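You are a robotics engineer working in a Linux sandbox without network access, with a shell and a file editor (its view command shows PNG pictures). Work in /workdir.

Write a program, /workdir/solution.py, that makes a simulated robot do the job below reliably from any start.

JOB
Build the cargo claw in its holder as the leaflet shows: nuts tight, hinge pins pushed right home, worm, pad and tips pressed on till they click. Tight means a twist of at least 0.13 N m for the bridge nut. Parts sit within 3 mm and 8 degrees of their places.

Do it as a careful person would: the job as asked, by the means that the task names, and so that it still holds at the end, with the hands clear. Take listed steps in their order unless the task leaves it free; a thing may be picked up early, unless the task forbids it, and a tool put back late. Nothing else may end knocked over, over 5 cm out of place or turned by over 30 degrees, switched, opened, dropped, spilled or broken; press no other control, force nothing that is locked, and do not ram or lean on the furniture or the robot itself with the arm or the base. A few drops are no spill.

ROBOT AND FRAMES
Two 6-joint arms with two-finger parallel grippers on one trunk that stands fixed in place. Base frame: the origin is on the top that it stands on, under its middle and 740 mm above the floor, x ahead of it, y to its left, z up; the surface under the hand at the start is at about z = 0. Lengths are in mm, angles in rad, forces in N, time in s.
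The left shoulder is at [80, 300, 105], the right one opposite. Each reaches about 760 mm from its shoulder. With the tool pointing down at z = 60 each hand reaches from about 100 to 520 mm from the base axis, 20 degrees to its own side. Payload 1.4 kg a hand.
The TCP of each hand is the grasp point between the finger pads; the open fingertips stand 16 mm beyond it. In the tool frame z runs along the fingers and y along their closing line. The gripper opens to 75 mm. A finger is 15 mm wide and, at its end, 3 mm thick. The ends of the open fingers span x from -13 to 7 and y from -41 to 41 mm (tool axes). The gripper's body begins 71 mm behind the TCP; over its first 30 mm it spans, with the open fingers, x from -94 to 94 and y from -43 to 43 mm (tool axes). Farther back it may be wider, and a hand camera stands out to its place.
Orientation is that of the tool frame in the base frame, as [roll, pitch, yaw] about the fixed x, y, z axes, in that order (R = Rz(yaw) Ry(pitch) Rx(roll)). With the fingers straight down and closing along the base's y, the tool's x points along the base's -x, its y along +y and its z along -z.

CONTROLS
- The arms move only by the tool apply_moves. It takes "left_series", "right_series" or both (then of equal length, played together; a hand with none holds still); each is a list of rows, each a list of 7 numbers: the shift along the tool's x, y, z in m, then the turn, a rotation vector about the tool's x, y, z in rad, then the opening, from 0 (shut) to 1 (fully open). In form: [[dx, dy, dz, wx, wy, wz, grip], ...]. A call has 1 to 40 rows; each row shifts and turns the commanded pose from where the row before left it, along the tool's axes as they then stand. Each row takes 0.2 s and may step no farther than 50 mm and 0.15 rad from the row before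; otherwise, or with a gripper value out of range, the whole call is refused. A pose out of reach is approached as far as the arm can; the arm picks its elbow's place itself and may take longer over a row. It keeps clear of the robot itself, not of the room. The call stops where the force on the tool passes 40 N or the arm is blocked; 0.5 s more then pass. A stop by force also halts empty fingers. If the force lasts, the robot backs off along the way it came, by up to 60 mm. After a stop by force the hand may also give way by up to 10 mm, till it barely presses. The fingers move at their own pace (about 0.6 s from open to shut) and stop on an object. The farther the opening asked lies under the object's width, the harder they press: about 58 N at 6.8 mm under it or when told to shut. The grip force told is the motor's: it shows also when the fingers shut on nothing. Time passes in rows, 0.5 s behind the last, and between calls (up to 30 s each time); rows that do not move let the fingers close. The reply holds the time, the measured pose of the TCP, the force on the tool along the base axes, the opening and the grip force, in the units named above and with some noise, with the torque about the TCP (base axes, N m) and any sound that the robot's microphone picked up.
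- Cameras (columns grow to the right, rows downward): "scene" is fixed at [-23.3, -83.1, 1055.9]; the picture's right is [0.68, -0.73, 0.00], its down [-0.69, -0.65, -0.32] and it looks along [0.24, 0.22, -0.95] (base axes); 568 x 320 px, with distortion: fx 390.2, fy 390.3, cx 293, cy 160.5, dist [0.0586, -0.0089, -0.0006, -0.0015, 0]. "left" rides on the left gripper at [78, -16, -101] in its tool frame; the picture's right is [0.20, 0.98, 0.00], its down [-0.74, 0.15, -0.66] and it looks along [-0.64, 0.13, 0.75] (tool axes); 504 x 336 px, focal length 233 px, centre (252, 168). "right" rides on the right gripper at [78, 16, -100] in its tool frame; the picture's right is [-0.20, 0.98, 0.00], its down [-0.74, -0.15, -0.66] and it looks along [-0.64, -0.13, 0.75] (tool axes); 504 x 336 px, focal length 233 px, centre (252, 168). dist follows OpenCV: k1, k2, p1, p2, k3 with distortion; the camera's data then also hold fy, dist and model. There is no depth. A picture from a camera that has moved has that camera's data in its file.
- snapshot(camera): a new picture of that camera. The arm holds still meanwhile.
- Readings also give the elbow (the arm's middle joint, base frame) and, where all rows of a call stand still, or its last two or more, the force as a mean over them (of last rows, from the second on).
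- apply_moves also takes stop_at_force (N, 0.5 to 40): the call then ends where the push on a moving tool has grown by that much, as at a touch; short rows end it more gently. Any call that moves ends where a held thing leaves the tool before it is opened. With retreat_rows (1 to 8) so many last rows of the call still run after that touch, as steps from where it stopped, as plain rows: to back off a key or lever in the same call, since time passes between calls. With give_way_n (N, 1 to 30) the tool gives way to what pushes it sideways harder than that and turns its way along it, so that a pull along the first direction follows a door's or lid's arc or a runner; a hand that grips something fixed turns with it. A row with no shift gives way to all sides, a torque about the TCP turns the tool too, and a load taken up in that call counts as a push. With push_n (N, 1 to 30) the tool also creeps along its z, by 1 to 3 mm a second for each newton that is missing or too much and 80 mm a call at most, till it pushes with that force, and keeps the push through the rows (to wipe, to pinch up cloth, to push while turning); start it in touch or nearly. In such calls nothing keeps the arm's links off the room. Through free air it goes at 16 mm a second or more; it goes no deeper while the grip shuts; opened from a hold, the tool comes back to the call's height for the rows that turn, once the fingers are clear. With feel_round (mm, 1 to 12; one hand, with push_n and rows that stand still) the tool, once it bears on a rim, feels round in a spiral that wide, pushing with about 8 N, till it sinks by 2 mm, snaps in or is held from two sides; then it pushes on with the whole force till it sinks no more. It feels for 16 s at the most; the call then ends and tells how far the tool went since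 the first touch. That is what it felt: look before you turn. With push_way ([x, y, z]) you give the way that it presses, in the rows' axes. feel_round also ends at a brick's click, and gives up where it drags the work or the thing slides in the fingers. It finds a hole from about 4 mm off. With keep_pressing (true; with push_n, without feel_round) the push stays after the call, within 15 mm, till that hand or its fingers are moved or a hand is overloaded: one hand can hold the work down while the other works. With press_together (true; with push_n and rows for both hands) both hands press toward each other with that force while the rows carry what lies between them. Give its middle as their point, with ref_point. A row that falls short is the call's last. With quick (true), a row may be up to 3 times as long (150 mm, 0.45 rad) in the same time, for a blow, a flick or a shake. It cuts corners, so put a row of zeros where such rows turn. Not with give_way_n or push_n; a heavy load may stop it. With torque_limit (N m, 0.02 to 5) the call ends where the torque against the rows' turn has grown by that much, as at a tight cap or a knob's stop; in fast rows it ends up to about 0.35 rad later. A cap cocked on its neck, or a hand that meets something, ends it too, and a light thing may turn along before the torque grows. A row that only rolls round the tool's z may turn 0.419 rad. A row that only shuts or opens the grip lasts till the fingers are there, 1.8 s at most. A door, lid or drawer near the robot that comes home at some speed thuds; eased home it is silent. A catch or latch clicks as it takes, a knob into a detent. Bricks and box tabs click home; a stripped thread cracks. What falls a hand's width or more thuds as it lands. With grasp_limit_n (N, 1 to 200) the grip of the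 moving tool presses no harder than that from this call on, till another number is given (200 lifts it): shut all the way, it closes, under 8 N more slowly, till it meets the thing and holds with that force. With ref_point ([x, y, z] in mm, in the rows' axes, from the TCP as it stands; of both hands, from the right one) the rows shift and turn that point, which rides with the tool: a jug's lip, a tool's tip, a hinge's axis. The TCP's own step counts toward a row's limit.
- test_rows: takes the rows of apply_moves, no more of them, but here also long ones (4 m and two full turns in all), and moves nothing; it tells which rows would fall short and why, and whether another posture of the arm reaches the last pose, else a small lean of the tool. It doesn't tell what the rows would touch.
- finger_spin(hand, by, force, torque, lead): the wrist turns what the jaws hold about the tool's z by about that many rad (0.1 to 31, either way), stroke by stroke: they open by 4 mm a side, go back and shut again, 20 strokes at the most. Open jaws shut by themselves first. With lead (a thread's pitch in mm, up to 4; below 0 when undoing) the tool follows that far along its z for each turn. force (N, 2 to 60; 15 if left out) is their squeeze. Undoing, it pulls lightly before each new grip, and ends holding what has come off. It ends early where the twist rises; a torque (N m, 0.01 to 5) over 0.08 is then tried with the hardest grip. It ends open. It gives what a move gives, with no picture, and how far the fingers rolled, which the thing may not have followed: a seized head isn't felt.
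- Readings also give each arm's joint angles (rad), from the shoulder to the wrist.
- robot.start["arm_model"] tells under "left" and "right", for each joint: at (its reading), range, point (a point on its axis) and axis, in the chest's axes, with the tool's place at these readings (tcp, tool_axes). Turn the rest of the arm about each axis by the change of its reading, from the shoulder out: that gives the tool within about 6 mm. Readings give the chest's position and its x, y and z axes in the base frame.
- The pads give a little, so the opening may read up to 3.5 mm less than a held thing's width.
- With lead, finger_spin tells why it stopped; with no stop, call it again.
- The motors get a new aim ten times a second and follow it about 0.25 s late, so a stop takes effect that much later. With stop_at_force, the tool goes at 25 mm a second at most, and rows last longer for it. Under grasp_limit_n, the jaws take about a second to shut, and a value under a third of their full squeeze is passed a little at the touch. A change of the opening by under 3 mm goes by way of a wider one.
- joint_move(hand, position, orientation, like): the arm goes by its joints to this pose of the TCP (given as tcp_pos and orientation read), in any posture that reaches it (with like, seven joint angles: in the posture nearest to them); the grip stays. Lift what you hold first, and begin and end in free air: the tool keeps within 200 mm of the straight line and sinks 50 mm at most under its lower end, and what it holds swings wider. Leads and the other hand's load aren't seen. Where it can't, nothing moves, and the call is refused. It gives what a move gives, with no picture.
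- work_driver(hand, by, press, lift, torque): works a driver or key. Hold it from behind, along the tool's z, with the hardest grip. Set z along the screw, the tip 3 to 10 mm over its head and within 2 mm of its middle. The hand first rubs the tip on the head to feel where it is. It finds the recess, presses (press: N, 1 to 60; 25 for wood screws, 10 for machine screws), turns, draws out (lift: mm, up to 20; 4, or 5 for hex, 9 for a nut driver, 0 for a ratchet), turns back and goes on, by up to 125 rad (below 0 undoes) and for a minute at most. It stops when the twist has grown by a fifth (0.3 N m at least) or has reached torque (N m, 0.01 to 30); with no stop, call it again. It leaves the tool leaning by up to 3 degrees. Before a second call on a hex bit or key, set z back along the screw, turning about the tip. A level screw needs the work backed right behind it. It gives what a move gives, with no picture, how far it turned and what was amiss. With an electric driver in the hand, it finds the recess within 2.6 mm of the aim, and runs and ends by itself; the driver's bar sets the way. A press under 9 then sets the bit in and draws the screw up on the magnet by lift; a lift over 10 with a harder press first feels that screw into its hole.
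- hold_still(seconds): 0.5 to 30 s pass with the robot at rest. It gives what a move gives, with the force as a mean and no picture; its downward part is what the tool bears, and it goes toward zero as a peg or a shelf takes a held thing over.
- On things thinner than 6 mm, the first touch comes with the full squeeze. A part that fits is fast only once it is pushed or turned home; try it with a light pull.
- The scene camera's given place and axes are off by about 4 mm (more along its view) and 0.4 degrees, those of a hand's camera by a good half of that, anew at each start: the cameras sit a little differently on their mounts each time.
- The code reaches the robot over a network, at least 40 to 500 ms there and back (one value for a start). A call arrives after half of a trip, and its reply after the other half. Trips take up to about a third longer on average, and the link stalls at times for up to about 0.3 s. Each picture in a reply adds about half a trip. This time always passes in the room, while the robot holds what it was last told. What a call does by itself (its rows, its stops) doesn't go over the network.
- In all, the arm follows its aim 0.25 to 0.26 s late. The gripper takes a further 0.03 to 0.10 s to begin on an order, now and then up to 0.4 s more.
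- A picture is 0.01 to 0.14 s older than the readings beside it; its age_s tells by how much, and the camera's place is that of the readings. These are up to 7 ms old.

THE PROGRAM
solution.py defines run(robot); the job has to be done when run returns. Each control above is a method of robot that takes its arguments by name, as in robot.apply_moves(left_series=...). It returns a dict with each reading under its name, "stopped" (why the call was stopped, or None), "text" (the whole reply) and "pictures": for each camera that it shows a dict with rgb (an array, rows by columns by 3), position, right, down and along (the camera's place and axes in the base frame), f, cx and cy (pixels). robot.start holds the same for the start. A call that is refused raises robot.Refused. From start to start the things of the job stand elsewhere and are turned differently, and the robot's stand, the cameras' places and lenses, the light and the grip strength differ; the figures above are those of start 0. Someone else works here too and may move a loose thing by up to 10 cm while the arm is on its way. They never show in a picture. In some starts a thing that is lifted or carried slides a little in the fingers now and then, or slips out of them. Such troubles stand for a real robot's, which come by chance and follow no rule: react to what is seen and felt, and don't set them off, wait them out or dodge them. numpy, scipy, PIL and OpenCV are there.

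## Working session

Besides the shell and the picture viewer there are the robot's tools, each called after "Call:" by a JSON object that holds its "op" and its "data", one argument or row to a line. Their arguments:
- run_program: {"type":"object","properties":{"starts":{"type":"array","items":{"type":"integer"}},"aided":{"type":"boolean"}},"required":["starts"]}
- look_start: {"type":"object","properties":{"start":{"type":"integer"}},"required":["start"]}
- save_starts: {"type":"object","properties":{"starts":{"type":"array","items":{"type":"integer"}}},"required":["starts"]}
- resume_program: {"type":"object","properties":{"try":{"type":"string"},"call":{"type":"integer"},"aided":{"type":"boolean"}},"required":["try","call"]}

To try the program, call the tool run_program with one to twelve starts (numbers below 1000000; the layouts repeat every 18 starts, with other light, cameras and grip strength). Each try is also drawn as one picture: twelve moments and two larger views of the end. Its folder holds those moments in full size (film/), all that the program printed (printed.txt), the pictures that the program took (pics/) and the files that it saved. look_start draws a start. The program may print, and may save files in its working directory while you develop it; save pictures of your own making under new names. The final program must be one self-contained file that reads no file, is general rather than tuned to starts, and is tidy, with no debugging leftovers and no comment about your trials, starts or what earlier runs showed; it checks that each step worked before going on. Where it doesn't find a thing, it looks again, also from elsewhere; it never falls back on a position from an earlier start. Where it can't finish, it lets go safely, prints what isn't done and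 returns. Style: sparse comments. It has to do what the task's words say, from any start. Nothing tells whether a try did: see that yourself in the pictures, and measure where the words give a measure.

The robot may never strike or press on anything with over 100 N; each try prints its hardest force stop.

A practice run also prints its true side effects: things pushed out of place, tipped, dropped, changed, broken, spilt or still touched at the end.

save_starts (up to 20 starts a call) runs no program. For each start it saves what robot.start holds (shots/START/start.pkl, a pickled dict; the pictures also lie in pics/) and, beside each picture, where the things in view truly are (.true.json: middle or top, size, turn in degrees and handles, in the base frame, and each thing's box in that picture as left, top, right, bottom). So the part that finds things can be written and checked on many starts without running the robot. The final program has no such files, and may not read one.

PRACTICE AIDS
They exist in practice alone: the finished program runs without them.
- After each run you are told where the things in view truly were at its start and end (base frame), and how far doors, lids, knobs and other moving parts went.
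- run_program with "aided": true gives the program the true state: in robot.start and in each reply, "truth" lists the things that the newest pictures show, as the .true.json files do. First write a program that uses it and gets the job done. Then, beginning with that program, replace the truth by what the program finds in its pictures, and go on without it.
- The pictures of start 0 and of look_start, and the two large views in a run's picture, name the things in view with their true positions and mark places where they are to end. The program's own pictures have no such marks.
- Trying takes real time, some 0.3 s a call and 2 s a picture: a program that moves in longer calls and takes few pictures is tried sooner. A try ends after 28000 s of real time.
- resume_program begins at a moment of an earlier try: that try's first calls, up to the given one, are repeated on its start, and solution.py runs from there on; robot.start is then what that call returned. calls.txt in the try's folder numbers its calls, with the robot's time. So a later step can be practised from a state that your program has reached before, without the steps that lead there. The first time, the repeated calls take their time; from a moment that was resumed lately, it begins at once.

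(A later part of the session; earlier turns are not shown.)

```bash
cd /workdir; cat src/j_hand.py
```

```text
# ---------------------------------------------------------------- picking and placing

GAP, OVER = 2.5, 5
AIMS = np.moveaxis(np.mgrid[-6:6.1:0.25, -6:6.1:0.25], 0, -1)


def passing(offsets, room):
    """The chance that a nose so far off its line gets past a ledge."""
    return 1 / (1 + norm(offsets / room, axis=-1) ** 6)


class Handler(Planner):
    """Takes parts up and brings them into their seats."""

    def go(self, arm, speed, *goals, rest=1):
        """Moves along straight lines through true tool poses."""
        path = np.vstack([arm.line(b, a) for a, b in zip((arm.tool(), *goals), goals)])
        if arm.link.room(path).min() < -0.03 or not arm.follow(path, speed, None, rest):
            raise Setback("the hand did not get through")

    def leave(self, arm, speed=50):
        """Goes back out of a tight place, the way that the hand came."""
        refuge, arm.refuge = arm.refuge, None
        if refuge is not None:
            reachable = arm.link.room(arm.line(refuge)).min() > -0.03
            self.go(arm, speed, refuge if reachable else arm.tool() @ shift(z=-25), rest=2)

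    def in_jaws(self, part, cov):
        """Turns a covariance about the pinch, in the tool's axes, into one of the held part."""
        A = adjoint(inv(part.local()) @ shift(*PINCH))
        cov = A @ cov @ A.T
        if part.kind.round:
            cov[5] = cov[:, 5] = 0
        return cov

    def slide(self, part, mm, deg):
        """Covariance of a slide between the jaws, which goes mostly downward."""
        down = np.r_[part.parent.tool()[2, :3] * [1, 0, 1], 0, 0, 0] * mm
        return self.in_jaws(part, spread([0.6 * mm, 0.1 * mm, 0.6 * mm], [0.2 * deg, deg, 0.2 * deg]) + np.outer(down, down))

    def unsure_grip(self, part):
        """Covariance of a part just grasped; the camera tells least along its line of sight."""
        ray = unit(PINCH - part.parent.lens[:3, 3])
        ray = np.r_[ray * [1, 0, 1] * 0.75 / np.clip(-part.parent.tool()[2, :3] @ ray, 0.3, 0.68), 0, 0, 0]
        return self.in_jaws(part, spread([0.5, 0.22, 0.5], [0.6, 1, 0.6]) + np.outer(ray, ray))

    def forget(self, part):
        self.lost[part.kind.name] = part.centre()
        if part.seat:
            part.seat.part = None
        if part in self.things:
            self.things.remove(part)

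    def check_grip(self, arm):
        if arm.held and arm.width < arm.held.width - 5.5:
            part, arm.held = arm.held, None
            self.forget(part)
            raise Setback(f"the {part.kind.name} slipped out")

    def gauge(self, view, parent=None):
        """Measures the holder, and a part in it that the next one goes onto."""
        if view.sees(self.holder, 1):
            view.measure(self.holder, surprise=4.5)
        if parent not in (None, self.holder) and view.sees(parent, 1):
            self.belief.loosen(parent.block, parent.seat.play / 12)
            fit, slack = view.measure(parent, surprise=3.5), 16 * parent.seat.play
            if not fit.good and (wide := view.fit(parent, slack)).alike and wide.score > max(0.55, fit.score + 0.1):
                log("    parent moved", wide.change * [1, 1, 1, 57, 57, 57], "%.2f %.2f" % (fit.score, wide.score))  #dev
                self.belief.loosen(parent.block, slack)
                view.take(wide)

    def sight(self, arm, seat=None, pressed=False):
        """Measures the held part, which may have slid, and what its seat belongs to. False if the part is amiss."""
        self.check_grip(arm)
        view, part, tries = View(arm, self.things), arm.held, []
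        if seat:
            self.gauge(view, seat.parent)
        for handicap, mm, deg in ((0, 0.05, 1.2 if pressed else 0.2), (0.1, 2, 5), (0.14, 5, 12)):
            cov = self.slide(part, mm, deg)
            fit = view.fit(part, cov)
            rise = part.pose()[2, :3] @ (apply(twist(fit.change), part.middle) - part.middle)
            handicap += 0.03 * max(fit.surprise - 2.5, 0) + 0.1 * (rise > 1.5 and not pressed)
            tries.append((fit.score * fit.alike - handicap, cov, fit))
            hidden = tries[0][2].shown < 0.65 * part.shown
            if hidden or tries[-1][0] > part.score - 0.08:
                break
        _, cov, fit = max(tries, key=lambda one: one[0])
        fit.good = fit.score > 0.4 and (fit.alike or fit.surprise < 3 and fit.count > 15)
        if fit.good:
            self.belief.loosen(part.block, cov)
            view.take(fit)
            part.score, part.shown = fit.score, part.shown or fit.shown
        show(view, [(part, fit)] + FITS)  #dev
        if fit is not tries[0][2]: log("    slid", fit.good, fit.change * [1, 1, 1, 57, 57, 57], [round(t[2].score, 2) for t in tries])  #dev
        if hidden: log("    hidden %.2f %.2f" % (fit.shown, part.shown))  #dev
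        return fit.good or hidden

    def approach(self, move, opening):
        """Brings the open jaws round a part."""
        arm, part = move.arm, move.part
        goal, planned = lambda: part.pose() @ move.hold, part.centre()
        self.travel(arm, arm.joints_for(moved(goal(), move.out)), opening)
        doubt = part.seat.play / 12 if part.seat else lying(part.kind, part.pose(), 1, 1.5)
        self.belief.loosen(part.block, doubt)
        view = self.look(arm)
        fit = view.measure(part, surprise=8) if part in self.things else None
        if fit: show(view, [(part, fit)])  #dev
        if not part.seat and not (fit and fit.good):
            self.forget(part)
            raise Setback(f"the {part.kind.name} is not where it was")
        arm.refuge = moved(goal(), move.out)
        way = arm.line(goal(), arm.refuge)
        if norm(part.centre() - planned) > 8 or not self.terrain(arm, part).around(arm, way, hand_points(opening - 2)[::2]).all():
            arm.refuge = None
            raise Setback(f"the {part.kind.name} has to be reached another way")
        self.go(arm, 45, arm.refuge, moved(goal(), unit(move.out)), rest=2)
        view = View(arm, self.things)
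        self.gauge(view)
        self.belief.loosen(part.block, doubt / 4)
        fit = view.measure(part, surprise=9)
        show(view, [(part, fit)])  #dev
        if not fit.good and not part.seat:
            raise Setback(f"the {part.kind.name} was lost from sight")
        weight = leeway(UP, 1.7, 1.5, 2, 6 if part.kind.round else 2.5)
        arm.settle(goal(), PINCH, weight, 4)
        if norm(weight @ arm.error(goal(), PINCH)) > 3:
            raise Setback(f"the jaws did not get round the {part.kind.name}")

    def grasp(self, move):
        arm, part, opening = move.arm, move.part, move.width + WIDE
        self.approach(move, opening)
        error = untwist(inv(arm.tool() @ shift(*PINCH)) @ part.pose() @ move.hold @ shift(*PINCH))
        log("  closing", error * [1, 1, 1, 57, 57, 57], tell(self, part))  #dev
        arm.shut()
        log("  closed", arm.width, arm.squeeze, arm.force)  #dev
        if not -5 < arm.width - move.width < 2:
            arm.wait(3, max(opening, arm.width + WIDE))
            raise Setback(f"the jaws missed the {part.kind.name}")
        part.grip = shift(*PINCH) @ twist(error * [1, 0, 1, 0, 1, 0]) @ shift(*-PINCH) @ inv(move.hold)
        part.width, arm.held, arm.refuge = move.width, part, moved(arm.tool(), self.lift(part))
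        self.regard(arm)

    def regard(self, arm):
        """Starts afresh from the pose in which the held part was grasped."""
        part = arm.held
        part.put(arm, part.grip, 1e-8 * np.eye(6))
        part.score, part.shown, part.exit = 0.65, 0, None
        self.belief.loosen(part.block, self.unsure_grip(part))

    def pick(self, move):
        self.grasp(move)
        self.leave(move.arm, 45)
        self.sight(move.arm)

    def target(self, part, seat, turn, back, aside=(0, 0)):
        """The tool's pose that has the held part so far back from its seat, and so far off its line."""
        return moved(seat.pose() @ turn, np.r_[aside, -back] @ seat.axes()) @ inv(part.local())

    def offset(self, part, seat):
        """How far the part's nose is off its line, in two directions, and how far it has yet to go."""
        return seat.axes() @ (apply(part.pose(), seat.nose) - apply(seat.pose(), seat.nose)) * [1, 1, -1]

    def offset_change(self, part, seat):
        """The change of that offset per change of the belief."""
        W, G = part.place()
        return (seat.axes() * [[1], [1], [-1]]) @ np.c_[np.eye(3), -skew(apply(W, seat.nose))] @ (G - seat.parent.place()[1])

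    def stance_for(self, arm, seat, terrain):
        part = arm.held
        return self.stances(arm, terrain, part.kind, seat.pose(), seat.turns, inv(part.local())[None], part.width + LOOSE - 2,
                            -seat.way() * (seat.entry + HOVER), 0.02)[0]

    def carry(self, arm, seat):
        """Brings the held part before its seat. Returns the stance for it."""
        part, terrain = arm.held, self.terrain(arm)
        stance = self.stance_for(arm, seat, terrain)
        if np.isinf(stance.cost):
            raise Setback(f"the {part.kind.name} cannot be seated as it is held")
        backs = seat.entry + HOVER + np.arange(0, 50, 5)
        Q = arm.joints_for(np.array([self.target(part, seat, stance.turn, back) for back in backs]))
        Q = Q[np.cumprod(arm.link.room(Q) > 0.01) > 0]
        clear = terrain.around(arm, Q, self.load_points(arm, arm.width))
        k = np.argmax(np.minimum(clear, 10) * np.cumprod(terrain.around(arm, Q, hand_points(arm.width)) > 0))
        log("  carry", "%.1f" % stance.cost, Q[k], backs[k], clear[k], stance.out)  #dev
        self.travel(arm, Q[k])
        if not self.sight(arm, seat) and not self.sight(arm, seat) and seat.parent:
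            part.suspect = True
            raise Setback(f"the {part.kind.name} cannot be made out in the hand")
        arm.refuge = self.target(part, seat, stance.turn, backs[k])
        return stance

    def chances(self, part, seat, room, misses):
        """For each of the aims, how likely it is to get the nose past a ledge that it has missed at some offsets."""
        H = self.offset_change(part, seat)[:2]
        doubt = H @ self.belief.P @ H.T + 0.6 ** 2 * np.eye(2)
        hole = (1 + ((AIMS @ inv(doubt)) * AIMS).sum(-1) / 3) ** -2.5
        for miss in misses:
            hole *= 1 - 0.9 * passing(AIMS - miss, room)
        chance = cv2.filter2D(hole, -1, passing(AIMS, room), borderType=cv2.BORDER_CONSTANT)
        return chance * np.exp(-(AIMS ** 2).sum(-1) / 40)

    def align(self, arm, seat, turn, ledge, misses):
        """Holds the nose just short of a ledge, where it has a good chance to pass. False if it stays far off."""
        part, nose = arm.held, apply(arm.held.local(), seat.nose)
        weight = leeway(seat.way(), 1, 1.2, 1.3, 6 if part.kind.round else 1)
        weight[:3, :3] = seat.axes() / np.r_[np.clip(ledge.room / 2.5, 0.35, 1), 1.2][:, None]
        for k in range(7):
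            if k in (1 if misses else 0, 4):
                self.sight(arm, seat)
            chance, offset = self.chances(part, seat, ledge.room, [miss - ledge.centre for miss in misses]), self.offset(part, seat)
            aim, off = AIMS.reshape(-1, 2)[chance.argmax()] + ledge.centre, norm(AIMS + ledge.centre - offset[:2], axis=2)
            goal = self.target(part, seat, turn, ledge.depth + GAP, aim)
            log("    align", offset, aim, "%.2f" % (chance.flat[off.argmin()] / chance.max()), np.degrees(arm.error(goal, nose)[3:]), arm.force)  #dev
            ready = abs(offset[2] - ledge.depth - GAP) < 1.5 + 0.15 * k and norm((weight @ arm.error(goal, nose))[3:]) < 1.1 + 0.2 * k
            if ready and chance.flat[off.argmin()] > (0.88 - 0.04 * k) * chance.max():
                return True
            arm.nudge(goal, nose, weight)
        return norm(self.offset(part, seat)[:2] - aim) < 4

    def press(self, arm, seat, turn, ledge, vigour):
        """Moves the held part on until it clicks, bears on something or is deep enough to sink by itself.
        Returns the offset at which its nose came to the ledge."""
        part, efforts = arm.held, [(force, rocking) for force in seat.presses for rocking in (False, True)]
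        nose, start = apply(part.local(), seat.nose), self.offset(part, seat)
        step = max(start[2] - ledge.depth, 0) + OVER
        free = arm.advance(seat.way(), nose, step) > step - 2.5
        touch = (2 * start + self.offset(part, seat)) / 3
        for _ in range(16):
            self.check_grip(arm)
            offset = self.offset(part, seat)
            log("  pressed", free, offset, arm.force, arm.clicked)  #dev
            if self.taken(arm, seat) or offset[2] < -7:
                break
            if free and offset[2] > 1.5:
                step = min(offset[2] + (not seat.sinks), 9)
                centre = next((ahead.centre for ahead in seat.ledges if ahead.depth < offset[2]), 0)
                aside = np.where((ledge.room < 2) & (offset[2] < ledge.depth), offset[:2], centre)
                self.go(arm, 25, self.target(part, seat, turn, offset[2] - step, aside))
                free = offset[2] - self.offset(part, seat)[2] > step - 2
                continue
            inside = seat.gate.depth - offset[2]
            fitting = [(force, rocking) for force, rocking in efforts if
                       (inside > 4 and offset[2] > seat.jams if rocking else inside > 1.5 or force == seat.presses[0])]
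            if not fitting:
                break
            force, rocking = fitting[0]
            if rocking:
                log("  rock", force)  #dev
                arm.rock(0.8 * force * seat.way(), 2.5 * seat.axes()[:2], nose)
            else:
                arm.push(force * vigour ** (inside > 1.5) * seat.way(), nose)
            free = offset[2] - self.offset(part, seat)[2] > 1.5
            if not free:
                efforts.remove(fitting[0])
        return touch[:2]

    def taken(self, arm, seat):
        """Whether the seat has clicked, or the part is where it sinks by itself."""
        return arm.clicked if seat.clicks else seat.sinks and self.offset(arm.held, seat)[2] < 1.5

    def bearing(self, part, seat):
        """Works out which ledge has stopped the nose, and learns from that. Returns None if it passed them all."""
        H, accounts, room = self.offset_change(part, seat), [], np.array([5.0, 5.0])
        for ledge in [*seat.ledges, None]:
            mean, sd = np.array([0, 0, ledge.depth if ledge else -seat.sinks]), np.r_[np.hypot(room / 2, 0.35), 0.5]
            doubt, gap = H @ self.belief.P @ H.T + np.diag(sd ** 2), mean - self.offset(part, seat)
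            accounts.append((gap @ np.linalg.solve(doubt, gap) + np.log(np.linalg.det(doubt)), ledge, mean, sd))
            room = np.minimum(room, ledge.room + abs(ledge.centre) if ledge else 0)
        misfit, ledge, mean, sd = min(accounts, key=lambda account: account[0])
        sd *= max(1, misfit / 20)
        log("  bearing", self.offset(part, seat), np.sqrt(np.diag(H @ self.belief.P @ H.T)), np.round([a[0] for a in accounts], 1), tell(self, part))  #dev
        for k in range(3 if ledge else 2):
            self.belief.learn(H[k], mean[k] - self.offset(part, seat)[k], sd[k])
        log("  learnt", self.offset(part, seat))  #dev
        return ledge

    def insert(self, arm, seat, turn):
        """Gets the held part into its seat, by sight and by what each touch tells."""
        part, arm.clicked, misses = arm.held, False, defaultdict(list)
        for vigour in (1, 1.25, 1.45):
            ledge, start = seat.gate, arm.refuge
            if ledge is not seat.ledges[0]:
                start = self.target(part, seat, turn, seat.entry + GAP + 2, ledge.centre)
                self.go(arm, 35, start)
                arm.settle(start, apply(part.local(), seat.nose), leeway(seat.way(), 1.2, 3, 2, 2))
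            self.go(arm, 35, start, self.target(part, seat, turn, ledge.depth + GAP + 0.5, ledge.centre), rest=2)
            for count in range(6):
                if not self.align(arm, seat, turn, ledge, misses[ledge.depth]):
                    break
                log("  aligned %.0f" % self.robot.clock, len(misses[ledge.depth]), self.offset(part, seat), tell(self, part))  #dev
                touch = self.press(arm, seat, turn, ledge, vigour)
                if self.taken(arm, seat):
                    return
                before = self.offset(part, seat)
                self.sight(arm, seat, True)
                stop, offset = self.bearing(part, seat), self.offset(part, seat)
                if arm.clicked if seat.clicks else not stop and offset[2] < seat.slack + 0.3 * count:
                    return
                stop = stop or (ledge if seat.clicks else Ledge(offset[2], np.array([3.0, 3.0]), np.zeros(2)))
                misses[stop.depth].append(touch + (offset - before)[:2] if stop is ledge else offset[:2])
                ledge = stop
            arm.relax()
            self.go(arm, 30, arm.refuge, rest=0)
            arm.sync(arm.aim)
            self.belief.loosen(part.block, self.unsure_grip(part))
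            self.sight(arm, seat, True)
        part.suspect = True
        raise Setback(f"the {part.kind.name} does not go in")

    def set_down(self, arm, seat, turn):
        part = arm.held
        goal, foot = self.target(part, seat, turn, 4), apply(part.local(), part.middle)
        self.go(arm, 35, arm.refuge, goal)
        arm.settle(goal, foot, leeway(UP, 5, 2, 1.5, 8))
        for _ in range(3):
            step = max(apply(arm.tool(), self.load_points(arm, arm.width))[:, 2].min() - TABLE, 0) + 4
            if arm.advance(-UP, foot, step) < step - 2:
                break
        log("  down", self.offset(part, seat), arm.force)  #dev

    def unseat(self, part, T):
        """Counts a part that stands short of its seat, at T, as loose again."""
        part.put(None, T, spread(1, 1))
        part.seat.part, part.seat = None, None

    def check_seated(self, view, part, clicked):
        seat = part.seat
        way = np.r_[part.pose()[:3, :3].T @ seat.way(), 0, 0, 0]
        home, short = view.fit(part), view.fit(part, np.outer(way, way) * 6 ** 2)
        log("  check", "%.2f %.2f %.1f" % (home.score, short.score, -short.change @ way))  #dev
        seen_short = short.alike and -short.change @ way > seat.slack and short.score > max(home.score + 0.12, 0.5)
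        if not clicked if seat.clicks else seen_short:
            self.unseat(part, part.pose() @ twist(short.change))
            raise Setback(f"the {part.kind.name} is not home")

    def release(self, arm, seat, stance):
        """Lets go of a part that is in its seat or on the table, and looks whether it stays."""
        part, kind = arm.held, seat.kind
        arm.relax()
        if seat.clicks and not arm.clicked:
            arm.push(seat.presses[-1] * seat.way(), apply(part.local(), seat.nose))
            arm.relax()
        W = part.pose()
        arm.wait(2, part.width + LOOSE)
        arm.held, arm.refuge = None, moved(arm.tool(), stance.out)
        if seat.parent:
            part.put(seat.parent, moved(seat.T, -seat.sinks * UP), seat.play)
            seat.part, part.seat = part, seat
        elif kind.stands(seat.T):
            W = kind.stood(W)
            part.put(None, W, lying(kind, W, 3, 4))
        else:
            part.put(None, W, spread(3, 4))
            part.suspect = True
        self.leave(arm)
        view = View(arm, self.things)
        self.gauge(view)
        if seat.parent:
            self.check_seated(view, part, arm.clicked)
        fit = view.measure(part, surprise=3.5 if seat.parent else 6)
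        show(view, FITS[::-1])  #dev
        log("  released %.0f" % self.robot.clock, part.kind.name, fit.good, self.belief.x[part.block] * [1, 1, 1, 57, 57, 57], tell(self, part))  #dev
        if not seat.parent and (part.suspect or not fit.good):
            self.forget(part)

    def place(self, arm, seat):
        stance = self.carry(arm, seat)
        if seat.parent:
            self.insert(arm, seat, stance.turn)
        else:
            self.set_down(arm, seat, stance.turn)
        self.release(arm, seat, stance)
```

```bash
cd /workdir; cat src/h_bench.py src/i_plan.py
```

```text
# ---------------------------------------------------------------- looking about

STANCES = np.array([turn_z(way) @ turn_y(-tilt) @ pointing(roll - way, 0) for tilt in (0, 15, 30, 45, 60)
                    for way in range(0, 360, 30 if tilt else 360) for roll in range(0, 360, 20)])
CELLS = np.moveaxis(np.mgrid[0:900:10, -1000:1000:10, 0:1][..., 0], 0, -1) + np.array([5.0, 5, 0])
NEAR, AJAR = 430, 12


class Bench:
    """The two arms, and what they know of the table."""

    def __init__(self, robot):
        self.robot, self.belief, self.rng = robot, Belief(), np.random.default_rng(1)
        self.arms = [Arm(robot, name, self.belief) for name in ("left", "right")]
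        self.things, self.active, self.hands, self.sought = [], None, self.arms, PARTS
        self.seen, self.table, self.wood = np.zeros((3, *CELLS.shape[:2]), bool)
        sides = [arm.tool()[1, 3] for arm in self.arms]
        self.ends = [min(sides[1] - 90, -NEAR), max(sides[0] + 90, NEAR)]

    def all(self, kind):
        return [thing for thing in self.things if thing.kind is kind]

    def loose(self, kind):
        return [thing for thing in self.all(kind) if thing.parent is None]

    def surroundings(self):
        """Solids that stand for the trunk, the arms' feet and all that has not been seen to be bare table."""
        solids = [rod(53, 0, 60), rod(42, 0, 105), box(-300, 24, -24, 24, 0, 1000)]
        solids += [rod(52, 0, 150, *arm.link.base[:2]) for arm in self.arms]
        solids += [box(-300, 900, -1000, self.ends[0], 0, 1000), box(-300, 900, self.ends[1], 1000, 0, 1000)]
        if not (self.all(HOLDER) and self.all(RACK)):
            solids.append(box(150, NEAR, -1000, 1000, 0, 112))
        elif len(self.all(FINGER)) < FINGER.count:
            solids.append(apply(self.all(RACK)[0].pose(), box(-36, 36, -98, 98, 0, 112)))
        free = self.table | (CELLS[..., 0] < NEAR)
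        for thing in self.things:
            if thing.parent is None:
                V = apply(thing.pose(), thing.shape.V)[:, 1::-1] - CELLS[0, 0, 1::-1]
                free |= grown(cv2.fillConvexPoly(np.uint8(free) * 0, cv2.convexHull(np.int32(V / 10 + 0.5)), 1), 2)
        free = grown(grown(free, 4), -4)
        fronts = 10 * np.argmin(np.vstack([free[:, ::2] & free[:, 1::2], np.zeros(100, bool)]), axis=0)
        for x, y in zip(fronts, range(-1000, 1000, 20)):
            # Behind the holder stands the leaflet, which leans back.
            leans = any(abs(y - holder.centre()[1]) < 220 for holder in self.all(HOLDER))
            steps = [(x + 0.55 * z, z + 20) for z in range(0, 241, 15)] if leans else [(x, 255)]
            solids += [box(front, 900, y, y + 20, 0, top) for front, top in steps]
        return solids

    def terrain(self, arm, without=None, ghosts=()):
        """What an arm must keep clear of, less one thing and with some (kind, pose) that are not there yet."""
        items = [(thing.kind, thing.pose()) for thing in self.things if thing not in (without, arm.held)] + list(ghosts)
        solids = [apply(T, V) for kind, T in items if kind is not FINGER for V, _ in kind.shape.solids]
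        other = self.arms[arm is self.arms[0]]
        q = self.parked(other)
        links = other.link.points(q)[1:, None] + rod(45, -45, 0)[::3]
        solids += [apply(other.tool(q), hand_points(AJAR)), links.reshape(-1, 3)]
        return Terrain(self.surroundings() + solids, [T for kind, T in items if kind is FINGER])

    def load_points(self, arm, width):
        points = hand_points(width)[::2]
        return np.vstack([points, apply(arm.held.local(), arm.held.kind.points)]) if arm.held else points

    def parked(self, arm):
        return np.array([0.15 * np.sign(arm.link.base[1]), -0.45, 1.25, 1.6, 0, 0])

    def use(self, arm):
        """Parks the arm that worked last, if it is not this one."""
        if self.active not in (None, arm):
            self.travel(self.active, self.parked(self.active), AJAR)
        if arm not in (None, self.active):
            arm.sync(arm.q)
        self.active = arm

    def travel(self, arm, goal, opening=None):
        self.use(arm)
        terrain, points = self.terrain(arm), self.load_points(arm, max(arm.width, opening or 0))
        legs = terrain.route(arm, goal, points, self.rng)
        if not legs:
            # The hand may stand closer to something than a route is allowed to come.
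            back = arm.line(moved(arm.tool(), 20 * unit(UP - arm.tool()[:3, 2])))
            if arm.link.room(back).min() > -0.03 and terrain.around(arm, arm.q[None], points)[0] < 5:
                arm.follow(back, 35)
            legs = terrain.route(arm, goal, points, self.rng)
        if not legs:
            raise Setback("there is no free way")
        log("  travel", arm.name, [float(c) for _, c in legs])  #dev
        for k, (q, clear) in enumerate(legs):
            late = k == 0 and len(legs) > 1 and clear < 20
            if not arm.follow([q], np.interp(clear, [2.5, 20], [70, 220]), None if late else opening, 0):
                raise Setback("the arm was stopped on its way")
        arm.sync(arm.aim)

    def wake(self):
        """Raises both hands, and lets each camera learn its mount from the sight of its jaws."""
        for arm in self.arms:
            rise = arm.link.solve(moved(arm.link.pose(arm.q), 70 * UP))
            parked = self.parked(arm)
            arm.follow([arm.within_limits(rise), np.r_[rise[0], parked[1:]]], rest=0)
            arm.follow([parked], rest=4)
            for opening in (arm.WIDEST, 40, AJAR):
                arm.wait(2, opening)
                View(arm, self.things).measure_jaws()

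    def look(self, arm):
        """Takes a picture and learns what it shows of the table."""
        view = View(arm, self.things)
        view.study(self.sought)
        eye = view.arm.camera()[0]
        P = apply(inv(eye), CELLS.reshape(-1, 3)).reshape(CELLS.shape)
        uv, covered, far = view.pic.project(P), view.covered(), norm(P, axis=2)
        shown = view.pic.inside(uv) & (P[..., 2] > 0) & (far < 1.75 * eye[2, 3])
        u, v = np.round(uv[shown]).astype(int).T
        self.table[shown] |= ~covered[v, u] & (view.pic.tints[v, u] == 0)
        self.wood[shown] |= grown(RACK.key[view.pic.tints] & ~covered, -2)[v, u]
        if view.sure() == bool(self.all(HOLDER)):
            plain = ~grown(view.covered(()), 12)[v, u] & view.pic.inside(uv[shown], 18)
            self.seen[shown] |= plain & (far[shown] < 470) & (far[shown] > 1.05 * eye[2, 3])
        rows = CELLS[0, self.table[:60].sum(0) > 8, 1].tolist()
        self.ends = [min([self.ends[0], *rows]), max([self.ends[1], *rows])]
        return view

    def look_at(self, point, distance, arms=None, unlike=()):
        """Looks at a point from above, if possible not from the directions in unlike. Returns the view, or None."""
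        choices = []
        for arm in arms or self.hands:
            spot = apply(arm.lens, distance * unit([0, -0.2, 1]))
            poses = frame(STANCES[:, :3, :3], point - STANCES[:, :3, :3] @ spot)
            Q = arm.joints_for(poses)
            keep = arm.link.room(Q) > 0.08
            keep[keep] = self.terrain(arm).around(arm, Q[keep], self.load_points(arm, arm.width), 3) >= 20
            for q, eye in zip(Q[keep], poses[keep] @ arm.lens):
                sight = unit(point - eye[:3, 3])
                cost = (angle(sight, -UP) / 30) ** 2 + 0.5 * norm((q - arm.q) * [1, 1, 1, 1, 1, 0.5]) + abs(q[4]) / 2
                cost += 1.5 * (arm is not self.active) + sum(max(0, 4 - angle(sight, old) / 10) for old in unlike)
                choices.append((cost, arm, q, sight))
        if not choices:
            return None
        _, arm, q, sight = min(choices, key=lambda choice: choice[0])
        self.travel(arm, q, None if arm.held else AJAR)
        view = self.look(arm)
        view.sight = sight
        return view

    def views_over(self, centre, looks=40):
        """Views of the unseen table, outward from centre."""
        reach, off = np.min([norm(CELLS - arm.link.base, axis=2) for arm in self.hands], 0), norm((CELLS - centre)[..., :2], axis=2)
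        within = (reach < 640) & (reach > 90) & (norm(CELLS, axis=2) > 60) & (CELLS[..., 0] < 640) & (off < 700)
        aimed = np.zeros_like(self.seen)
        while looks:
            wanted = ~self.seen * (CELLS[..., 1] > self.ends[0] - 60) * (CELLS[..., 1] < self.ends[1] + 60)
            wanted = within / (1 + (off / 300) ** 2) * (wanted + 30 * self.wood * (not self.all(RACK)))
            gain = cv2.GaussianBlur(wanted, (0, 0), 8, borderType=cv2.BORDER_CONSTANT) * (wanted > 0) * ~aimed
            if gain.max() < 0.004:
                return
            spot = CELLS.reshape(-1, 3)[gain.argmax()]
            aimed |= norm(CELLS - spot, axis=2) < 70
            view = next(self.views_round(spot, (310, 400, 230)), None)
            log("search", spot, bool(view), "%.3f" % gain.max(), len(self.things))  #dev
            if view:
                looks -= 1
                yield view

    def views_round(self, point, distances, arms=None):
        """Views of a point from one side after another."""
        sights = []
        for distance in distances:
            if view := self.look_at(point, distance, arms, sights):
                sights.append(view.sight)
                yield view

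    def look_for(self, kinds, views):
        """Takes views until all things of some kinds are known. Tells whether they are."""
        return any(all(len(self.all(kind)) >= kind.count for kind in kinds) for _ in itertools.chain([None], views))

    def survey(self):
        """Finds the holder and the rack, gauges both arms on the holder, then finds the parts."""
        self.seen[:] = False
        if not self.look_for((HOLDER, RACK), self.views_over(np.array([300.0, 0, 0]))):
            raise Setback("the holder or the rack was not found")
        self.seen[:] = False
        self.holder, self.rack = self.all(HOLDER)[0], self.all(RACK)[0]
        self.hands = [arm for arm in sorted(self.arms, key=lambda arm: arm is not self.active)
                      if len(list(self.views_round(self.holder.centre(), (200, 260, 200), [arm]))) > 1]
        self.look_for([FINGER], self.views_round(self.rack.centre(), (290, 250, 330, 290)))
        self.look_for(PARTS, self.views_over(self.holder.centre()))

    def examine(self, kind, spot):
        """Looks at a spot from several sides, and adds the part that lies there, if any."""
        glimpses = []
        for count, view in enumerate(self.views_round(spot, (210, 170, 170, 200, 260))):
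            glimpse = Glimpse(view, kind, self.things)
            if glimpse.focus(spot):
                glimpses.append(glimpse)
                spot[:] = meeting(glimpses)
            log("  glimpse #%d" % (len(RECORD) - 1), len(glimpses), spot)  #dev
            if len(glimpses) == 3 or count - len(glimpses) > 0:
                break
        rating, W = fallen_pose(kind, glimpses) if len(glimpses) > 1 else (0, None)
        if rating > 0.5 and len(self.all(kind)) < kind.count:
            on_foot = kind.stands(W) and apply(W, kind.shape.V)[:, 2].min() < 4.5
            W = kind.stood(W) if on_foot else W
            self.things.append(Thing(self.belief, kind, W, lying(kind, W, 2, 3) if on_foot else kind.about_middle(1.2, 3)))
            log("FOUND %.0f" % self.robot.clock, kind.name, "%.2f" % rating, on_foot, apply(W, kind.middle), W[:3, 2], W[:3, 0], tell(self, self.things[-1]))  #dev

    def inspections(self, kind, near):
        """Looks over the table, outward from near, and examines each patch that may be a part of a kind."""
        tried = []
        for view in itertools.chain(self.views_round(near * [1, 1, 0], (280, 330)), self.views_over(near, 16)):
            for spot in sorted(Glimpse(view, kind, self.things).spots(), key=lambda spot: norm(spot - near)):
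                cell = tuple(np.clip((spot - CELLS[0, 0])[:2] / 10, 0, np.subtract(CELLS.shape[:2], 1)).astype(int))
                on_table = spot[0] < NEAR or grown(self.table, 3)[cell]
                log("  spot", spot, on_table)  #dev
                if on_table and len(tried) < 10 and all(norm(spot - old) > 30 for old in tried):
                    tried.append(spot.copy())
                    self.examine(kind, spot)
                    yield
            yield

    def recover(self, kind, near):
        """Looks for missing parts, however they may lie."""
        self.seen[:], self.sought = False, ()
        try:
            self.look_for([kind], self.inspections(kind, near))
        finally:
            self.sought = PARTS
# ---------------------------------------------------------------- choosing grips

Ledge = namedtuple("Ledge", "depth room centre")
Stance = namedtuple("Stance", "cost turn out")
Move = namedtuple("Move", "cost arm part seat hold width out put")
NO_MOVE = Move(np.inf, *[None] * 7)
WIDE, LOOSE, HOVER = 14, 4, 10


class Seat:
    """Where the hand leaves a part: its pose on a parent, the ledges that it may catch on (how far short of home,
    the room to either side and the middle of that room), the forces to press it home with, how far it then sinks
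    by itself, how far short of home a stop means that it jams, how far short it may seem when it is home,
    and the play that it has there. The gate is the first narrow ledge."""

    def __init__(self, kind, parent, T, ledges=(), presses=(5,), clicks=False, sinks=0, jams=np.inf, slack=2.2,
                 way=-UP, nose=(0, 0, 0), turns=None, play=spread([0.3, 0.3, 0.15], 0.4)):
        self.kind, self.parent, self.T, self.part = kind, parent, T, None
        self.ledges = [Ledge(depth, np.array([x, y], float), np.r_[centre or 0, 0]) for depth, x, y, *centre in ledges]
        self.gate = next((ledge for ledge in self.ledges if ledge.room.min() < 2), None)
        self.entry = ledges[0][0] if ledges else 0
        self.presses, self.clicks, self.sinks, self.jams, self.slack, self.play = presses, clicks, sinks, jams, slack, play
        self.own_axes, self.nose = np.vstack([np.eye(3)[np.equal(way, 0)], way]), np.array(nose, float)
        self.turns = kind.turns if turns is None else turns

    def pose(self):
        return self.parent.pose() @ self.T if self.parent else self.T

    def axes(self):
        """Two directions across the part's way, and that way."""
        return self.own_axes @ self.pose()[:3, :3].T

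    def way(self):
        return self.axes()[2]


class Planner(Bench):
    """Chooses arms, grips and the order of like parts."""

    def ease(self, arm, terrain, poses, points, least=0.07):
        """A cost for each tool pose that grows near the joints' ends and near obstacles."""
        tilt, cant = np.degrees([np.arccos(np.clip(-poses[:, 2, 2], -1, 1)), np.arcsin(np.minimum(abs(poses[:, 2, 1]), 1))])
        cost, ok = np.full(len(poses), np.inf), np.flatnonzero((tilt < 68) & (cant < 42))
        Q = arm.joints_for(poses[ok])
        room = arm.link.room(Q)
        ok, Q, room = ok[room > least], Q[room > least], room[room > least]
        awkward = 0.5 * Q[:, 4] ** 2 + np.maximum(tilt[ok] - 46, 0) / 5 + np.maximum(cant[ok] - 7, 0) / 6
        clear = terrain.around(arm, Q, points)
        cost[ok] = np.where(clear > 0, 0.12 / room + 3.5 / np.maximum(clear, 1) + awkward, np.inf)
        return cost

    def stances(self, arm, terrain, kind, W, turns, grips, opening, lift, least=0.07):
        """For each grip, the best way to stand at a part at W, to move it by lift, and to leave it."""
        poses = (W @ turns @ grips[:, None]).reshape(-1, 4, 4)
        points, body = hand_points(opening)[::2], apply(W, kind.shape.V)
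        cost = self.ease(arm, terrain, poses, points, least)
        for share in (1, 0.5):
            ok = np.isfinite(cost)
            cost[ok] = np.maximum(cost[ok], 0.6 * self.ease(arm, terrain, moved(poses[ok], share * lift), points, least))
        leaving, outs = np.full(len(poses), np.inf), np.zeros((len(poses), 3))
        # Only on an upright part, held from above, can the jaws leave in another way than straight back.
        plain = np.outer((grips[:, 2, 2] < -0.6) & (abs(grips[:, 2, 1]) < 0.15), (W @ turns)[:, 2, 2] > 0.98).ravel()
        for slant in (0, 0.5, 1, 2):
            ok = np.flatnonzero(np.isfinite(cost) & (leaving > 0.4 + slant / 2) & (plain | (slant == 1)))
            ways = (1 - slant) * UP - slant * poses[ok, :3, 2]
            ways /= norm(ways, axis=1)[:, None]
            tip = np.einsum("nij,nj->ni", apply(poses[ok], points), ways).min(1)
            out = ways * ((ways @ body.T).max(1) - tip + 9)[:, None]
            effort = np.max([self.ease(arm, terrain, moved(poses[ok], share * out), points, least) for share in (0.3, 0.65, 1)], 0)
            effort = 0.3 * effort + slant / 2 + norm(out, axis=1) / 200
            better = effort < leaving[ok]
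            leaving[ok[better]], outs[ok[better]] = effort[better], out[better]
        near = norm(apply(poses, HAND_BODY[::8])[..., :2] - arm.link.base[:2], axis=2).min(1)
        cost += leaving + np.clip((130 - near) / 30, 0, 3)
        for name, T, penalty in self.shunned:
            if name == arm.name:
                cost[(abs(poses - T)[:, :3] < [0.15, 0.15, 0.15, 8]).all((1, 2))] += penalty
        cost, outs = cost.reshape(len(grips), -1), outs.reshape(len(grips), -1, 3)
        return [Stance(cost[g, k], turns[k], outs[g, k]) for g, k in enumerate(cost.argmin(1))]

    def lift(self, part):
        return UP * (HOVER + 22 if part.kind is FINGER else 22) if part.exit is None else part.exit

    def moves(self, parts, seats, ghosts=()):
        """The best move of each part to each seat, with room left for parts in the seats called ghosts."""
        kind, best = seats[0].kind, {}
        for arm in self.hands:
            plain = self.terrain(arm)
            for width in np.unique(kind.widths):
                grips, costs = kind.grips[kind.widths == width], kind.costs[kind.widths == width]
                picks = [self.stances(arm, self.terrain(arm, part) if part in self.things else plain, kind, part.pose(),
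                                      kind.turns, grips, width + WIDE, self.lift(part)) for part in parts]
                used = np.flatnonzero(np.isfinite([[stance.cost for stance in pick] for pick in picks]).any(0))
                for seat in seats if len(used) else ():
                    others = [(kind, other.pose()) for other in ghosts if other is not seat]
                    puts = self.stances(arm, self.terrain(arm, None, others) if others else plain, kind, seat.pose(), seat.turns,
                                        grips[used], width + LOOSE, -seat.way() * (seat.entry + HOVER))
                    for (part, pick), (g, put) in itertools.product(zip(parts, picks), zip(used, puts)):
                        cost = costs[g] + pick[g].cost + 1.5 * put.cost + 0.3 * (arm is not self.active)
                        if cost < best.get((part, seat), NO_MOVE).cost:
                            best[part, seat] = Move(cost, arm, part, seat, pick[g].turn @ grips[g], width, pick[g].out,
                                                    seat.pose() @ put.turn @ grips[g])
        return {pair: best.get(pair, NO_MOVE) for pair in itertools.product(parts, seats)}

    def next_pair(self, parts, seats):
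        """Shares out the parts among the seats; returns the pair that would be hardest to do last."""
        cost = {pair: min(move.cost, 40) for pair, move in self.moves(parts, seats, seats).items()}
        shares = [list(zip(chosen, order)) for chosen in itertools.combinations(parts, min(len(parts), len(seats)))
                  for order in itertools.permutations(seats, len(chosen))]
        log("  costs", np.array([[cost[p, s] for s in seats] for p in parts]).round(1).tolist())  #dev
        return max(min(shares, key=lambda pairs: sum(cost[pair] ** 2 for pair in pairs)), key=cost.get)

    def allowed(self, move):
        """Asks the robot's own guard about both ends of a move."""
        self.use(move.arm)
        for T, away in ((move.part.pose() @ move.hold, 0), (move.put, -move.seat.way() * (move.seat.entry + HOVER))):
            if not move.arm.admits(moved(T, away)):
                self.shunned.append((move.arm.name, T, np.inf))
                return False
        return True

    def plan(self, part, seat):
        """The best move of a part to a seat that the robot allows."""
        for _ in range(10):
            move = self.moves([part], [seat])[part, seat]
            if move is NO_MOVE or self.allowed(move):
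                return move
        return NO_MOVE

    def spots(self, kind, rest, askew=False):
        """For a few places on bare table, the roomiest and handiest first, a seat for each heading of a part
        in the pose rest. If askew, the part may also be let go with a small tilt."""
        taken = np.vstack([apply(thing.pose(), thing.shape.V)[::3, :2] for thing in self.things if not thing.parent])
        plate = apply(self.holder.pose(), surface(HOLDER.shape.solids[:1], 20))[:, :2]
        cells = CELLS[::2, ::2][(self.table & (CELLS[..., 0] > 110) & (CELLS[..., 0] < NEAR - 30))[::2, ::2]]
        room = norm(cells[:, None, :2] - np.vstack([taken, plate]), axis=2).min(1) - kind.radius
        reach = np.array([norm(cells - arm.link.base, axis=1) for arm in self.hands])
        worth = np.where((room > 22) & (reach.min(0) > 170), np.minimum(room, 60) - reach.max(0) / 5, -np.inf)
        rest, turns = moved(rest, -apply(rest, kind.middle) * [1, 1, 0]), kind.turns
        if askew and kind not in (FINGER, PIN):
            tilts = [turn_y(-15), turn_y(15)] + [turn_x(-15), turn_x(15)] * (kind.period > 90)
            turns = np.array([*turns, *(inv(rest) @ resting(rest @ turn @ tilt, kind.shape.V) for turn in turns for tilt in tilts)])
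        headings = np.arange(0, kind.period if rest[2, 2] > 0.99 else 360, 30)
        for _ in range(8):
            if np.isfinite(worth.max()):
                spot = cells[worth.argmax()]
                worth[norm(cells - spot, axis=1) < 90] = -np.inf
                yield [Seat(kind, None, shift(*spot) @ turn_z(heading) @ rest, turns=turns) for heading in headings]

    def relay(self, part, spots, seats, fair):
        """The move to the best of some stops on the way to any of some seats, with the cost of both legs."""
        best = np.inf, None
        for k, stops in enumerate(spots):
            first = self.moves([part], stops)
            stops = [stop for stop in stops if first[part, stop].cost < best[0]]
            probes = [Thing(Belief(), part.kind, stop.pose(), 0) for stop in stops]
            second = self.moves(probes, seats) if stops else {}
            costs = [(first[part, stop].cost + min(second[probe, seat].cost for seat in seats), stop)
                     for stop, probe in zip(stops, probes)]
            best = min([best, *costs], key=lambda pair: pair[0])
            log("  relay", np.round([c for c, _ in costs], 1))  #dev
            if best[0] < fair + 3 * k:
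                break
        move = self.plan(part, best[1]) if best[1] else NO_MOVE
        return move if move is NO_MOVE else move._replace(cost=best[0])

    def next_move(self, part, seat):
        """The move of a part to its seat, or first to a handier place. A fallen part is stood up first, if it can be,
        and for that it may have to be laid on its side."""
        kind, move = part.kind, self.plan(part, seat)
        fallen = not kind.stands(part.pose())
        if fallen or move.cost > 9:
            detour = self.relay(part, self.spots(kind, kind.upright, fallen), [seat], 22 if fallen else 8)
            move = detour if detour.cost < move.cost + 15 * fallen else move
        if fallen and move is NO_MOVE:
            stands = next(self.spots(kind, kind.upright, True), None)
            move = self.relay(part, self.spots(kind, kind.side, True), stands, 35) if stands else move
        return move
```

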